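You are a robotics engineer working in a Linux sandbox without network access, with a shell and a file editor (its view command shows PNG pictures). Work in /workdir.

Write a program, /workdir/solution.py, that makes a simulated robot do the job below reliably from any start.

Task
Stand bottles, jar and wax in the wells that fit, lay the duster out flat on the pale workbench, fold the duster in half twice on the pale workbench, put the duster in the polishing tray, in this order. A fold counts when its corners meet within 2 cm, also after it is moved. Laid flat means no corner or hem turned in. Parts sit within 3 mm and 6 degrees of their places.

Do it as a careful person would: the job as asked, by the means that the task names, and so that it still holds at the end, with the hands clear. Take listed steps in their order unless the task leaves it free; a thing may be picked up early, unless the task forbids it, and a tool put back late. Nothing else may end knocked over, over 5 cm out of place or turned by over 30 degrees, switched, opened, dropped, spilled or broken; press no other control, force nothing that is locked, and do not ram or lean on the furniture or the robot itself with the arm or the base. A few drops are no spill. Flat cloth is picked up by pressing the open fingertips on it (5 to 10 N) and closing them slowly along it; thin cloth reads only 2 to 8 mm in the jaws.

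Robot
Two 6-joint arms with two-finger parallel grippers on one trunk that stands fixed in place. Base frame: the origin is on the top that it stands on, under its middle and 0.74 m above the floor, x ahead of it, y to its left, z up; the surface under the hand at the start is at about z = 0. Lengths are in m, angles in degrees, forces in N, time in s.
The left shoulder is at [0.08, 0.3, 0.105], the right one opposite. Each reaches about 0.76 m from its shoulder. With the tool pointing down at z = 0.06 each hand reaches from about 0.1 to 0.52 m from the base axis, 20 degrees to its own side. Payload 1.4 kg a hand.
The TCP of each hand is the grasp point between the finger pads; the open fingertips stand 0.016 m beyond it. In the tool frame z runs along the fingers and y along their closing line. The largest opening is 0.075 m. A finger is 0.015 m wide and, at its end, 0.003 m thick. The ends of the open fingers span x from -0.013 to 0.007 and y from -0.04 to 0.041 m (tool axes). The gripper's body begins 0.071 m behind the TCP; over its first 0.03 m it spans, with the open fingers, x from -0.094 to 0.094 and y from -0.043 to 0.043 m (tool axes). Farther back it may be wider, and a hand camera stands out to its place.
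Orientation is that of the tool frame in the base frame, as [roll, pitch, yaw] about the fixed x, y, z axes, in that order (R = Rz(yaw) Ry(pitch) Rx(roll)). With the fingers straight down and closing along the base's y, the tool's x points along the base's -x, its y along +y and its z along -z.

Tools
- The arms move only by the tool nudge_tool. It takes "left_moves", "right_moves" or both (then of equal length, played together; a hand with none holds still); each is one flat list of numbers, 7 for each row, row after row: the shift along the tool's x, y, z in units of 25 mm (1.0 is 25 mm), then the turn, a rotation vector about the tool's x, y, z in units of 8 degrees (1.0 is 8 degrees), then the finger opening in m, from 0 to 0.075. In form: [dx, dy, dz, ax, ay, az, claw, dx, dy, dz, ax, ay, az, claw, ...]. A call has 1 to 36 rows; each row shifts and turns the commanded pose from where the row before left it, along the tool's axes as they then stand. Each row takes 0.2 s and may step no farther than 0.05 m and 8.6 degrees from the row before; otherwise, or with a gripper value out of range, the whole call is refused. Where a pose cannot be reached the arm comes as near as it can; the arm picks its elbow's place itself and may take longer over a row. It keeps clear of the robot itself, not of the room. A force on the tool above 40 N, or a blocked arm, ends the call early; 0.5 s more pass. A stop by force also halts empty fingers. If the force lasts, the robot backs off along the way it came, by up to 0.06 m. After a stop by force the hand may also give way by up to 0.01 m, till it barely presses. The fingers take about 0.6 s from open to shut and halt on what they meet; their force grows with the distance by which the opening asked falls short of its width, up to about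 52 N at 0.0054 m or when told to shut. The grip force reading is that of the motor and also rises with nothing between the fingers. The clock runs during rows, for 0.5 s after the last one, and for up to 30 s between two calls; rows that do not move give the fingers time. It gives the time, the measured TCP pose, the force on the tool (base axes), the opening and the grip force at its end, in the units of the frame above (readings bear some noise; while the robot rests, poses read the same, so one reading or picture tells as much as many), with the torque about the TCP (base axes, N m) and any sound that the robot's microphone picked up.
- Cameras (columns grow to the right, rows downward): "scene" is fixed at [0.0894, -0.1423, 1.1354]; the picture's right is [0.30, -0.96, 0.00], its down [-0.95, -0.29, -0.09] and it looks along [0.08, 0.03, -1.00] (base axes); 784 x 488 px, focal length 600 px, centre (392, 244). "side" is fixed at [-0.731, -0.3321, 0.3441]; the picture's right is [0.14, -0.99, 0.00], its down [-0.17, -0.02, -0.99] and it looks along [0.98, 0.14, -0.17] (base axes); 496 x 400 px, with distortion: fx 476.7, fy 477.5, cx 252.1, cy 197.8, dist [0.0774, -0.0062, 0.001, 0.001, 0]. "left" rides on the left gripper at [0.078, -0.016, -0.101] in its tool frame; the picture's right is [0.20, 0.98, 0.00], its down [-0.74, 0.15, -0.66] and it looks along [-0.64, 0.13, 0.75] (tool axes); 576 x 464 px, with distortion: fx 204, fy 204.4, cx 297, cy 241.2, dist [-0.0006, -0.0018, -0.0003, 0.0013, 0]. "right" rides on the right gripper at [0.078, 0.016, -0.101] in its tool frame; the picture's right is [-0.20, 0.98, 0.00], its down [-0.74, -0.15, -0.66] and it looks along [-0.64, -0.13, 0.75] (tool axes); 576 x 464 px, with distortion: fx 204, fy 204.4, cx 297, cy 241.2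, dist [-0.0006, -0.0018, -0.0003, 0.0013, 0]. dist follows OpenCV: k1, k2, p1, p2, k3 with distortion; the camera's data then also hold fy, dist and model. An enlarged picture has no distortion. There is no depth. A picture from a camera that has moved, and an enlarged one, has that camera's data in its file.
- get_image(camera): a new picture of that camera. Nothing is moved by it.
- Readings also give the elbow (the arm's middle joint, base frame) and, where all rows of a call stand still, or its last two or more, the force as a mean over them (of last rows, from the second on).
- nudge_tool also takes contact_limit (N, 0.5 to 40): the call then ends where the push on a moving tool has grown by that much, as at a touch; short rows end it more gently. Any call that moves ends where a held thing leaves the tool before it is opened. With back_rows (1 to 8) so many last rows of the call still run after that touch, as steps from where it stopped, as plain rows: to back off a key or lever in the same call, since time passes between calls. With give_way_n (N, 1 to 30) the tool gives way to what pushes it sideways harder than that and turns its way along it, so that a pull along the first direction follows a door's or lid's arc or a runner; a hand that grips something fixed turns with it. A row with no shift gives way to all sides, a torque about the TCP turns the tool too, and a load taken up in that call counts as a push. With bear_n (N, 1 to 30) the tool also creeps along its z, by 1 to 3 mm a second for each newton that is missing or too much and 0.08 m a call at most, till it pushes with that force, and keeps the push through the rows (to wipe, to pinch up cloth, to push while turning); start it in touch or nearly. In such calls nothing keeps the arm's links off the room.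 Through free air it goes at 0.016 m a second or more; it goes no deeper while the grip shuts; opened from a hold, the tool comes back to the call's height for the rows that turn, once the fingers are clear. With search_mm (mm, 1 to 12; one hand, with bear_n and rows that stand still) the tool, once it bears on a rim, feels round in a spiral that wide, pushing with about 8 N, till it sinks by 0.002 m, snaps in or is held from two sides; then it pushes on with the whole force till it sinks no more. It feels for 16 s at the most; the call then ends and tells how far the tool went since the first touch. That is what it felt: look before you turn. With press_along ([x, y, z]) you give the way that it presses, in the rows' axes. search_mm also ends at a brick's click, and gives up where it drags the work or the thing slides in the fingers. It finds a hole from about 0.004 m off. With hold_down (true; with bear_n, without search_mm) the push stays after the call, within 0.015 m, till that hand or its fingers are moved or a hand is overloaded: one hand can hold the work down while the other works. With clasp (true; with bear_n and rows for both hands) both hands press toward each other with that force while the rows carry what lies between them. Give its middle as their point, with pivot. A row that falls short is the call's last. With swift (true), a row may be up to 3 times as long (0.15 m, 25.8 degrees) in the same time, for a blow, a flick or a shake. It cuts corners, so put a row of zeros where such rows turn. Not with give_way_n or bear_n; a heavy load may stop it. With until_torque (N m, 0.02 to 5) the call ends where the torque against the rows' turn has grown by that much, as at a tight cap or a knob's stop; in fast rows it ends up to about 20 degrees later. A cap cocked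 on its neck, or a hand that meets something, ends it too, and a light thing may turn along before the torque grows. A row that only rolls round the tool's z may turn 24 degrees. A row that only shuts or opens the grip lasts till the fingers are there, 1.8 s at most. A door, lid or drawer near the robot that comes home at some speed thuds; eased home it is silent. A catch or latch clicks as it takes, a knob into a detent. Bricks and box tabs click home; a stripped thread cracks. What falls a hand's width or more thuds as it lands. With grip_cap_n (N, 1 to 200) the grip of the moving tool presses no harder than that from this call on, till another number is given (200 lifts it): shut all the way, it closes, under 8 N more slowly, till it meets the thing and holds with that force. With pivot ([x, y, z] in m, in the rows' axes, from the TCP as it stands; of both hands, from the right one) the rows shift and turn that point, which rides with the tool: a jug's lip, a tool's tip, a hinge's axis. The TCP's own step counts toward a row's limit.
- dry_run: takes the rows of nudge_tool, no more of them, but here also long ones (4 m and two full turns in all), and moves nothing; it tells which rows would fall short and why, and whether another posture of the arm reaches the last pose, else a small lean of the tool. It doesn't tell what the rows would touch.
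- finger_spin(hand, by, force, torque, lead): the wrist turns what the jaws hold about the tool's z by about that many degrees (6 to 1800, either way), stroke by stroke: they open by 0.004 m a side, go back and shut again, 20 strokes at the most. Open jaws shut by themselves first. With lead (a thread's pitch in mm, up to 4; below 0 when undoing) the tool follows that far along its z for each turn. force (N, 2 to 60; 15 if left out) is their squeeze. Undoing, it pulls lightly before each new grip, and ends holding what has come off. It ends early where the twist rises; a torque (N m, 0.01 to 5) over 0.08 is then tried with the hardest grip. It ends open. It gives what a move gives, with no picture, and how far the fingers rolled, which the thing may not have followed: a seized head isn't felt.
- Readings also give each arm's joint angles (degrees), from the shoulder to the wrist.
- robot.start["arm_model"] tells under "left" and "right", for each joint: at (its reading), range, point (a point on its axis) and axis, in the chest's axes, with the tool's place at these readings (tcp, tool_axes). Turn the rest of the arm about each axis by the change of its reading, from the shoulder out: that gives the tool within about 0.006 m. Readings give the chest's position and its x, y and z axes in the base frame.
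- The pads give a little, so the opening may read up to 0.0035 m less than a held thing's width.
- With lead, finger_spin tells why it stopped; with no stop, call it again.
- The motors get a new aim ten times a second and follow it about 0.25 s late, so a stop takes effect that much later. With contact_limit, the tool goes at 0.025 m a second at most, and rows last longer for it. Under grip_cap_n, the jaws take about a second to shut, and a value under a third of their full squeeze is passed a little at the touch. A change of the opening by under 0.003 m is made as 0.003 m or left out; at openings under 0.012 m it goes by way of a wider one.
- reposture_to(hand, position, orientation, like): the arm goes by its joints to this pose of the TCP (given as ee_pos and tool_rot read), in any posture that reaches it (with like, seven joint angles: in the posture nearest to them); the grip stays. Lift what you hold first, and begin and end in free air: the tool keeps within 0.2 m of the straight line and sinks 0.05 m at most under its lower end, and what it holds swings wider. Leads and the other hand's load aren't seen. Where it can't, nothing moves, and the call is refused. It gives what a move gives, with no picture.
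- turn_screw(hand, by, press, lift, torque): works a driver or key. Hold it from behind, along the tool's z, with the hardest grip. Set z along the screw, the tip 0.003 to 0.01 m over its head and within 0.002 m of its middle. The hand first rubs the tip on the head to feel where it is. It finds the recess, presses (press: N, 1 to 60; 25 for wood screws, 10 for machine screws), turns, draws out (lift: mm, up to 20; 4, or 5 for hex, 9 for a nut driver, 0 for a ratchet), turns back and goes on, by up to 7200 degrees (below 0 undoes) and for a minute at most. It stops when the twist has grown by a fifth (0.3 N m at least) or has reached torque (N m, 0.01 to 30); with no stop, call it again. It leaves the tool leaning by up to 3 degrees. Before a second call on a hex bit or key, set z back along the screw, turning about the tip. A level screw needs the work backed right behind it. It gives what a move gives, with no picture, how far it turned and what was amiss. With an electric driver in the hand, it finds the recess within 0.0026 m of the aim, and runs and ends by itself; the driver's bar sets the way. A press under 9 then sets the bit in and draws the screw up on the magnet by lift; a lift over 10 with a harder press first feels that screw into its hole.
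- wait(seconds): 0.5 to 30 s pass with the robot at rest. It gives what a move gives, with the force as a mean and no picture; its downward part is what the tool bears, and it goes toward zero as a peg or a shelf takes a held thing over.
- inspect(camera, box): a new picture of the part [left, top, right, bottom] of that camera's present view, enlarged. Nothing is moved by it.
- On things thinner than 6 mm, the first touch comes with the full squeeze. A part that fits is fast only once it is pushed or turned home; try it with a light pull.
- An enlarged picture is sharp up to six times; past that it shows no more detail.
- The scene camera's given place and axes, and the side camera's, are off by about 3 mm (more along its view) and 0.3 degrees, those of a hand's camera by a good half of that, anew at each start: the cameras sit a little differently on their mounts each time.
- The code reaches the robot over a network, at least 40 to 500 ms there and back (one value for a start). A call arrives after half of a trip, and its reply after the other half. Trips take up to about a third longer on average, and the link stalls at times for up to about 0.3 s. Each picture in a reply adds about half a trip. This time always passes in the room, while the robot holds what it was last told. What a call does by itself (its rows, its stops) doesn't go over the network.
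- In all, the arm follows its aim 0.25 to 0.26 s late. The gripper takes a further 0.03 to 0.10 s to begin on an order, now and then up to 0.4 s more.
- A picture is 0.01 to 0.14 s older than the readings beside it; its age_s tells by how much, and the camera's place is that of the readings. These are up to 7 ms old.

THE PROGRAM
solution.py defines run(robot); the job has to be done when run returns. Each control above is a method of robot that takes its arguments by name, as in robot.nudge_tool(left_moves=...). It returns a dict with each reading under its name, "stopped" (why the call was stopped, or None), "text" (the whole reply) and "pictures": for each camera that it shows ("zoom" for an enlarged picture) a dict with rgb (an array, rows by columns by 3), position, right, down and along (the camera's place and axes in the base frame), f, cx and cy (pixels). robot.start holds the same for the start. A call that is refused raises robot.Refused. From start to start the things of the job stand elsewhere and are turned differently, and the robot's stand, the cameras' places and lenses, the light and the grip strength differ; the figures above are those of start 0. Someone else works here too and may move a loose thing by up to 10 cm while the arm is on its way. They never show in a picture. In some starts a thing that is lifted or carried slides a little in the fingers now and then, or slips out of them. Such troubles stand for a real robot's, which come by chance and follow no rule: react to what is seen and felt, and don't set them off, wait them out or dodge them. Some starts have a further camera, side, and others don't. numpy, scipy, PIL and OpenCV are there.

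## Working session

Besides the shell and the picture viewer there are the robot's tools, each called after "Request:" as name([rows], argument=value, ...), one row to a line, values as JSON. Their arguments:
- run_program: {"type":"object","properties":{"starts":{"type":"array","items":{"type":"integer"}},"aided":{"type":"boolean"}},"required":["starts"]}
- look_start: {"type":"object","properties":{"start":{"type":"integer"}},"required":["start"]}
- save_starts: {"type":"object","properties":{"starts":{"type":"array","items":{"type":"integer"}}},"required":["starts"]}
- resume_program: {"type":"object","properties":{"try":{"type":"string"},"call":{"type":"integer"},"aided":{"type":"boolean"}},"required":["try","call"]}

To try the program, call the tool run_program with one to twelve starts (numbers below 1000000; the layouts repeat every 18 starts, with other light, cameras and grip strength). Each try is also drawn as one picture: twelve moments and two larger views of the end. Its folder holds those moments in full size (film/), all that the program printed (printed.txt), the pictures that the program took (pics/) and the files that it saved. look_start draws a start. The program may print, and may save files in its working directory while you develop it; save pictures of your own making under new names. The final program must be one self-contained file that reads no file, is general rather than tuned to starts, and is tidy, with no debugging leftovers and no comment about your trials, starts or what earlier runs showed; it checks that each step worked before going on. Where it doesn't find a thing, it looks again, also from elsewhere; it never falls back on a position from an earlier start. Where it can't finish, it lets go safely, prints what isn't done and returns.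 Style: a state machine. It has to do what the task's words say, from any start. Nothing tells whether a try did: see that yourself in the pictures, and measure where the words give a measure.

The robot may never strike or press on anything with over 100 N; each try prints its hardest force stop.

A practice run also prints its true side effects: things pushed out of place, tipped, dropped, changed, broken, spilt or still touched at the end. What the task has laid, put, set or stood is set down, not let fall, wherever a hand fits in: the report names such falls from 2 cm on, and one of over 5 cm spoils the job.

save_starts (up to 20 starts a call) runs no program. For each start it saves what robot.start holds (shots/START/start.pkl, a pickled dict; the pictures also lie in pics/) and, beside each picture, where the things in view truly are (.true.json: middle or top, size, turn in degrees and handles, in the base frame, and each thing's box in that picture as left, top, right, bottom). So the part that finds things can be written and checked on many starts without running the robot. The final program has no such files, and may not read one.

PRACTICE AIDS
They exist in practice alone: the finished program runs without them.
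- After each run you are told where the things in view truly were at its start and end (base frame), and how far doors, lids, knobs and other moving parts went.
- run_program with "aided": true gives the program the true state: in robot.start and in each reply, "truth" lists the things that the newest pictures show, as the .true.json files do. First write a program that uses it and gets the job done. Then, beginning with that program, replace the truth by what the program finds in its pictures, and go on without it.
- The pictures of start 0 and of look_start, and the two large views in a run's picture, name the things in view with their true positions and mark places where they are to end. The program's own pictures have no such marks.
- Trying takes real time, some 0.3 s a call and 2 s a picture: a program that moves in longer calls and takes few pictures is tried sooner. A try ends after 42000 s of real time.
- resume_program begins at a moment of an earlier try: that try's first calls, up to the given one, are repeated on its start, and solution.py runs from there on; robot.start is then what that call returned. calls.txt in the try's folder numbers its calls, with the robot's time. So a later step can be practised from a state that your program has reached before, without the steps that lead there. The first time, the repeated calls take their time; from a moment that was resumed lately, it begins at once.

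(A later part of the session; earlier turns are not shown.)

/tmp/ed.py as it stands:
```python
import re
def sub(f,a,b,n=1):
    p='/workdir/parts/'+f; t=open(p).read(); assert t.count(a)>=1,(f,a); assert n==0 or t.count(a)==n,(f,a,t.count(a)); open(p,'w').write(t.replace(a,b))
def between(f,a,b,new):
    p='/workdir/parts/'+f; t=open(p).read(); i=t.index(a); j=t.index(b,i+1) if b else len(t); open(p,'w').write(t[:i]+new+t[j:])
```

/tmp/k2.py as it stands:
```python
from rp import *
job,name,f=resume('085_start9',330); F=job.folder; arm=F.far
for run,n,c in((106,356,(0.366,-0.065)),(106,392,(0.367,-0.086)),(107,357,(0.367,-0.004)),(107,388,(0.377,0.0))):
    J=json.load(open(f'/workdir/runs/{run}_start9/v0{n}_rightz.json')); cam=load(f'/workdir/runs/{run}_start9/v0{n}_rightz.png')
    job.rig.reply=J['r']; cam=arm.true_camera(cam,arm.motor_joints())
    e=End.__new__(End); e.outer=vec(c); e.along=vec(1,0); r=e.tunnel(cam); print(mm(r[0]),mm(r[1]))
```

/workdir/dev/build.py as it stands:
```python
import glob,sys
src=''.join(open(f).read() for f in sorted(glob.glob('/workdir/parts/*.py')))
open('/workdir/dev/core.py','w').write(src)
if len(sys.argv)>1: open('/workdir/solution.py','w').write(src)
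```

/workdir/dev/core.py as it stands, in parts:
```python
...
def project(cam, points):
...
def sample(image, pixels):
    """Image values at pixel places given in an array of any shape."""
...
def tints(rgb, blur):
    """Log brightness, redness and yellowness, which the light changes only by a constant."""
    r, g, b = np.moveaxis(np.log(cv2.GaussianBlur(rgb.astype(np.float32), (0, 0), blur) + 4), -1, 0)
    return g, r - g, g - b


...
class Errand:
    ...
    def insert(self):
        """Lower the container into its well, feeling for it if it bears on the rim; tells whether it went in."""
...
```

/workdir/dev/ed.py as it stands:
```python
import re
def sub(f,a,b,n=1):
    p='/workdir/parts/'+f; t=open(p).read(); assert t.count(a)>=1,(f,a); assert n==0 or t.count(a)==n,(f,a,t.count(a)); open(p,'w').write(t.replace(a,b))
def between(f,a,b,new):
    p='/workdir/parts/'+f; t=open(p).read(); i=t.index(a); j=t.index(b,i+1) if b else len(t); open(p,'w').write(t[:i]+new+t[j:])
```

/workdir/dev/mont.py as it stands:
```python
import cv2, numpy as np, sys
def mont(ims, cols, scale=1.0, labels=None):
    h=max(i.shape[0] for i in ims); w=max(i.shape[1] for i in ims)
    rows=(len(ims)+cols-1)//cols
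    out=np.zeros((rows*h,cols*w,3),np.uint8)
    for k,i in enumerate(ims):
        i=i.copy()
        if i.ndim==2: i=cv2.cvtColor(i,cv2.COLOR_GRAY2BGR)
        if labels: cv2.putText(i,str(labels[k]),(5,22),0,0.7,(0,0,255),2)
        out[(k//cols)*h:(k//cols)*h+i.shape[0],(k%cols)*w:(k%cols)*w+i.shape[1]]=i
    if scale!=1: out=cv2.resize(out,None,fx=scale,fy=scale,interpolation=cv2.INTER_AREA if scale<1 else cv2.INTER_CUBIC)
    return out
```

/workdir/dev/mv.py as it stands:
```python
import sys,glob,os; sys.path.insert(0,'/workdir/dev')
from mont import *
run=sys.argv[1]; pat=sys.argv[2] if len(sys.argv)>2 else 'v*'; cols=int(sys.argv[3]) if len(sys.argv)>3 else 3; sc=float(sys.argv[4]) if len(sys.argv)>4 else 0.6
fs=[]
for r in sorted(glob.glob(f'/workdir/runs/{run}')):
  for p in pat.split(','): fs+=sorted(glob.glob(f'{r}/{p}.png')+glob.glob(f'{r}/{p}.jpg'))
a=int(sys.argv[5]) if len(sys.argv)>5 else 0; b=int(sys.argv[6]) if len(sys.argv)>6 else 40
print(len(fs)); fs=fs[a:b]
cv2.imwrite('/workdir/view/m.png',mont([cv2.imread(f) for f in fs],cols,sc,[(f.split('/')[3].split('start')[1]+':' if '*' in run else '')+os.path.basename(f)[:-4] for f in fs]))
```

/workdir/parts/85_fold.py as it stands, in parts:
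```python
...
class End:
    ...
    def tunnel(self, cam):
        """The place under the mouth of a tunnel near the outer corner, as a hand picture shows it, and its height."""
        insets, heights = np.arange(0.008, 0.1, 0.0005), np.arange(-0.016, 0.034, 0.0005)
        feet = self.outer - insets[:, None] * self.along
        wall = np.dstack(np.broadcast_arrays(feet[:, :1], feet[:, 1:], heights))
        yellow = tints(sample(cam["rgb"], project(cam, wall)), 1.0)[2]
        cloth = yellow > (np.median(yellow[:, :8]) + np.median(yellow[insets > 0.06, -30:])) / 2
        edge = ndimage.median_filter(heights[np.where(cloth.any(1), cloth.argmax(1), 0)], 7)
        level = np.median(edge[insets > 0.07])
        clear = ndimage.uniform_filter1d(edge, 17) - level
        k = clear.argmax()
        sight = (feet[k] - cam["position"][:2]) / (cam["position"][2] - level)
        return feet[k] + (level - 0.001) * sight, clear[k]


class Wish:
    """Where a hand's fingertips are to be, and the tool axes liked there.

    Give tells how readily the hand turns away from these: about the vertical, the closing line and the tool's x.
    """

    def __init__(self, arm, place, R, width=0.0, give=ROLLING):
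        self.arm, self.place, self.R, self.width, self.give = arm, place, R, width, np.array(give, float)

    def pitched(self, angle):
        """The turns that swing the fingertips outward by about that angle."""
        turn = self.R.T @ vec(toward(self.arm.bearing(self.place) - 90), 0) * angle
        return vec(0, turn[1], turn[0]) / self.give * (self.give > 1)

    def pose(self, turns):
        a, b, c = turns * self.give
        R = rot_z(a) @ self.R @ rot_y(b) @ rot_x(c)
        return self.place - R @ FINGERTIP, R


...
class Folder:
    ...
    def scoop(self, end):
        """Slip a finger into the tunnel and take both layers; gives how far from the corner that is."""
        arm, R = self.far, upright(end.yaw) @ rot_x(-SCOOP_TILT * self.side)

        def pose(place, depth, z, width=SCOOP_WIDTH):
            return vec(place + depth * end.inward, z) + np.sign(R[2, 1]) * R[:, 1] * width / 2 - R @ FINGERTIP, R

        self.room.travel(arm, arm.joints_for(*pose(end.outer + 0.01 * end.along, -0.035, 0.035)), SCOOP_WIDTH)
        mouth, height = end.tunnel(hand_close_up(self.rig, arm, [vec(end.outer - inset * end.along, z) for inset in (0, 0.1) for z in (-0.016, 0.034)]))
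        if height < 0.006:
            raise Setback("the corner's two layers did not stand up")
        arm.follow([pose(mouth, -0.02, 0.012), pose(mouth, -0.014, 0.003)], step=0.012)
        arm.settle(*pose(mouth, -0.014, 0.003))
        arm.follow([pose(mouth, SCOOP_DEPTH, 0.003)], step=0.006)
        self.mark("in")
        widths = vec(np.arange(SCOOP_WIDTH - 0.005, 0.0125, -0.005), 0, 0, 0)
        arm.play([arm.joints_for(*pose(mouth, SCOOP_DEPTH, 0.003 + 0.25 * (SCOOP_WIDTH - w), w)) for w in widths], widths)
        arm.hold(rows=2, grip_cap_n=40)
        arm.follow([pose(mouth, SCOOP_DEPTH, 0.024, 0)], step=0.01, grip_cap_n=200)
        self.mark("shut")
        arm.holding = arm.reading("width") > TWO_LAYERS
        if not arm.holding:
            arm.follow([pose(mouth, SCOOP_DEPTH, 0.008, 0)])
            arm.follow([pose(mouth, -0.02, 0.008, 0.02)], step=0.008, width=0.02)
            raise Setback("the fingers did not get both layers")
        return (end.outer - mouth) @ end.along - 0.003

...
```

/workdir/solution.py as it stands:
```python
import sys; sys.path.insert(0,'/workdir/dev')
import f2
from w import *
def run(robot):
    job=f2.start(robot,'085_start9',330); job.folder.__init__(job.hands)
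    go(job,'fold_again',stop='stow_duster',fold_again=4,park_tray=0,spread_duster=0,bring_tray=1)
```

```bash
cd /workdir; cat > /tmp/e.py <<'E'
import sys; sys.path.insert(0,'/workdir/dev')
from ed import *
f='85_fold.py'
between(f,'        insets, heights = np.arange(0.008','\n\nclass Wish','''        insets, heights = np.arange(-0.012, 0.1, 0.0005), np.arange(-0.018, 0.034, 0.0005)
        feet = self.outer - insets[:, None] * self.along
        wall = np.dstack(np.broadcast_arrays(feet[:, :1], feet[:, 1:], heights))
        yellow = tints(sample(cam["rgb"], project(cam, wall)), 1.0)[2]
        cloth = yellow > (np.median(yellow[:, :8]) + np.median(yellow[insets > 0.06, -30:])) / 2
        span = np.flatnonzero(cloth[:, heights < 0.02].any(1))
        if len(span) < 100:
            return self.outer, 0.0
        edge = ndimage.uniform_filter1d(ndimage.median_filter(heights[cloth[span].argmax(1)], 7), 11)
        sides = np.array([np.minimum.accumulate(edge), np.minimum.accumulate(edge[::-1])[::-1]])
        clear = edge - sides.max(0)
        k = int(np.median(np.flatnonzero(clear >= 0.6 * clear.max())))
        level, foot = sides[:, k].mean(), feet[span[k]]
        return foot + (level - 0.001) * (foot - cam["position"][:2]) / (cam["position"][2] - level), clear.max()
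''')
sub(f,'for inset in (0, 0.1) for z in (-0.016, 0.034)]','for inset in (-0.012, 0.1) for z in (-0.018, 0.034)]')
E
python3 /tmp/e.py; python3 dev/build.py; dev/py /tmp/k2.py
```

```text
[339,-71] 15
[325,-92] 19
[316,-6] 0
[354,-6] 4
```

```bash
cd /workdir; sed -i 's/if height < 0.006:/if height < 0.007:/' parts/85_fold.py; python3 dev/build.py
```

```text
(no output)
```

Request:
resume_program(try="085_start9", call=330, aided=true)

```text
start 9: the program ran to its end; ended at 758 s after 69 calls; force stops 0; side effects: none; picture: runs/108_start9/film.png
truly, at the start (base frame, m): polishing tray middle [0.243, -0.012, 0.014], turned 29.0 degrees; shellac bottle middle [0.284, 0.028, 0.054], turned 29.0 degrees; oil bottle middle [0.244, -0.119, 0.046], turned 29.0 degrees; pumice jar middle [0.323, -0.065, 0.034], turned 29.0 degrees; wax stick middle [0.201, -0.029, 0.044], turned 29.0 degrees; duster middle [0.294, 0.571, 0.017], its own corners [[0.241, 0.458, 0.001], [0.215, 0.587, 0.001], [0.411, 0.645, 0.001], [0.406, 0.59, 0.001]], 27% lying open; pale workbench top [0.16, 0.345, 0.0], turned -90.0 degrees; polishing tray top [0.26, -0.043, 0.006], turned 29.0 degrees
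truly, at the end (base frame, m): polishing tray middle [0.279, -0.295, 0.014], turned 90.0 degrees; shellac bottle middle [0.162, -0.38, 0.054], turned 61.0 degrees; oil bottle middle [0.162, -0.325, 0.046], turned 78.0 degrees; pumice jar middle [0.162, -0.265, 0.034], turned 86.0 degrees; wax stick middle [0.162, -0.205, 0.044], turned 97.0 degrees; duster middle [0.3, 0.088, 0.004], its own corners [[0.386, 0.187, 0.001], [0.24, 0.034, 0.008], [0.386, 0.182, 0.003], [0.387, 0.182, 0.002]], 27% lying open; pale workbench top [0.16, 0.345, 0.0], turned -90.0 degrees; polishing tray top [0.315, -0.295, 0.006], turned 90.0 degrees
```

```bash
cd /workdir; cut -c1-230 runs/108_start9/log.txt; python3 dev/mv.py 108_start9 'v*side*,v*right*,o*' 5 0.7
```

```text
330 == fold_again t=629 wall 4 cpu 1
333 see [[374,205,1],[373,-152,1],[374,-155,4],[374,199,6]] 0.51 top 0.006 share 0.50 [177,354,175,354] stray 3 whole 1 [357, 360, 7, 4, 351, 354]
333 push [('[291,25]', '[-9,152]', -90, 0)]
341 == fold_again t=653 wall 55 cpu 1
343 see [[366,349,1],[365,-4,1],[366,-6,5],[366,344,6]] 0.53 top 0.006 share 0.49 [176,351,176,351] stray 4 whole 1 [353, 355, 7, 4, 348, 350]
353   tunnel [335,-8] h 17 outer [370,-3] [[365,349,1],[366,-4,1],[353,-7,3],[366,344,6]]
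360     in [0.0749, 0.0406] [334,23,20] [[365,349,1],[365,-3,1],[351,2,4],[366,344,6]]
365     shut [0.0749, 0.0016] [336,12,23] [[365,349,1],[365,-4,1],[360,4,21],[366,344,6]]
377   hem [0.0016, 0.0016] ['[206,28,10]', '[337,12,21]'] [[359,345,1],[357,-12,1],[358,2,17],[359,339,6]] [357, 343, 7, 21, 351, 337]
379   raised [0.0016, 0.0016] ['[206,-171,147]', '[338,-179,164]'] [[348,91,1],[217,-161,32],[362,-175,170],[348,85,5]] [285, 315, 7, 200, 280, 308]
380   trailing [350,91] 3.6 expected [370,70] [[348,91,1],[217,-161,32],[362,-175,170],[348,85,5]]
382   arc [0.0016, 0.0016] ['[194,-49,98]', '[326,-43,118]'] [[348,91,1],[205,-109,8],[352,-41,122],[348,85,5]] [245, 179, 7, 198, 241, 171]
384   low [0.0016, 0.0016] ['[190,29,23]', '[320,36,41]'] [[348,91,1],[204,-82,15],[345,44,43],[348,85,5]] [225, 63, 7, 191, 220, 55]
386   laid [0.0016, 0.0016] ['[189,51,8]', '[319,72,14]'] [[348,91,1],[201,-61,8],[344,81,11],[348,85,2]] [211, 14, 6, 201, 207, 10]
388   released [0.0192, 0.0186] ['[185,110,51]', '[314,131,55]'] [[348,91,1],[201,-61,8],[348,85,5],[348,85,2]] [211, 7, 6, 207, 207, 3]
388 == bring_tray t=734 wall 320 cpu 9
392 see [[348,91,1],[201,-61,8],[348,85,5],[348,85,2]] 0.26 top 0.029 share 0.25 [173,177,180,174] stray 8 whole 1 [211, 7, 6, 207, 207, 3]
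392 push [('[268,-2]', '[46,101]', 0, 0)]
399 limit bring_tray
399 end
13
```

View /workdir/view/m.png

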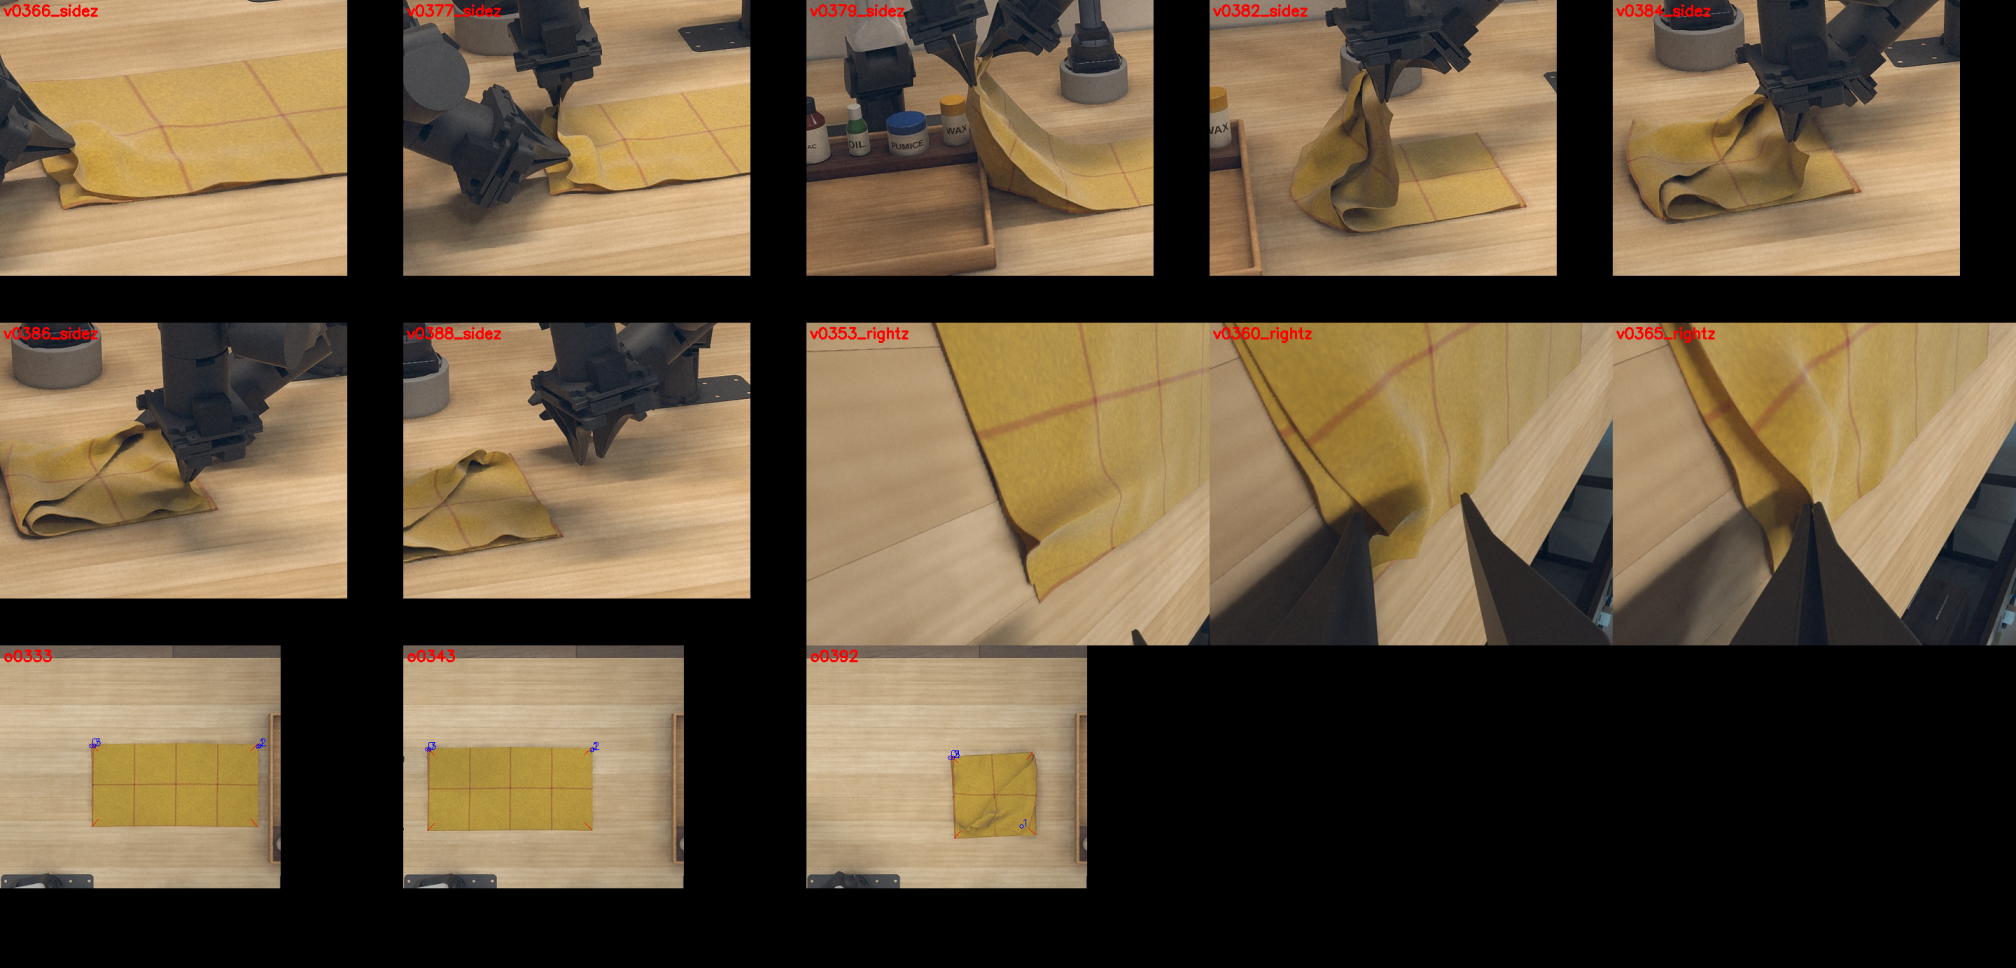

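```bash
cd /workdir; wc -l parts/*.py; cat solution.py
```

```text
   162 parts/10_base.py
   275 parts/20_arm.py
   322 parts/30_tray.py
   246 parts/40_room.py
   123 parts/50_slide.py
   176 parts/55_wells.py
   191 parts/60_cloth.py
   187 parts/70_hands.py
   174 parts/80_spread.py
   292 parts/85_fold.py
   162 parts/90_job.py
  2310 total
import sys; sys.path.insert(0,'/workdir/dev')
import f2
from w import *
def run(robot):
    job=f2.start(robot,'085_start9',330); job.folder.__init__(job.hands)
    go(job,'fold_again',stop='stow_duster',fold_again=4,park_tray=0,spread_duster=0,bring_tray=1)
```

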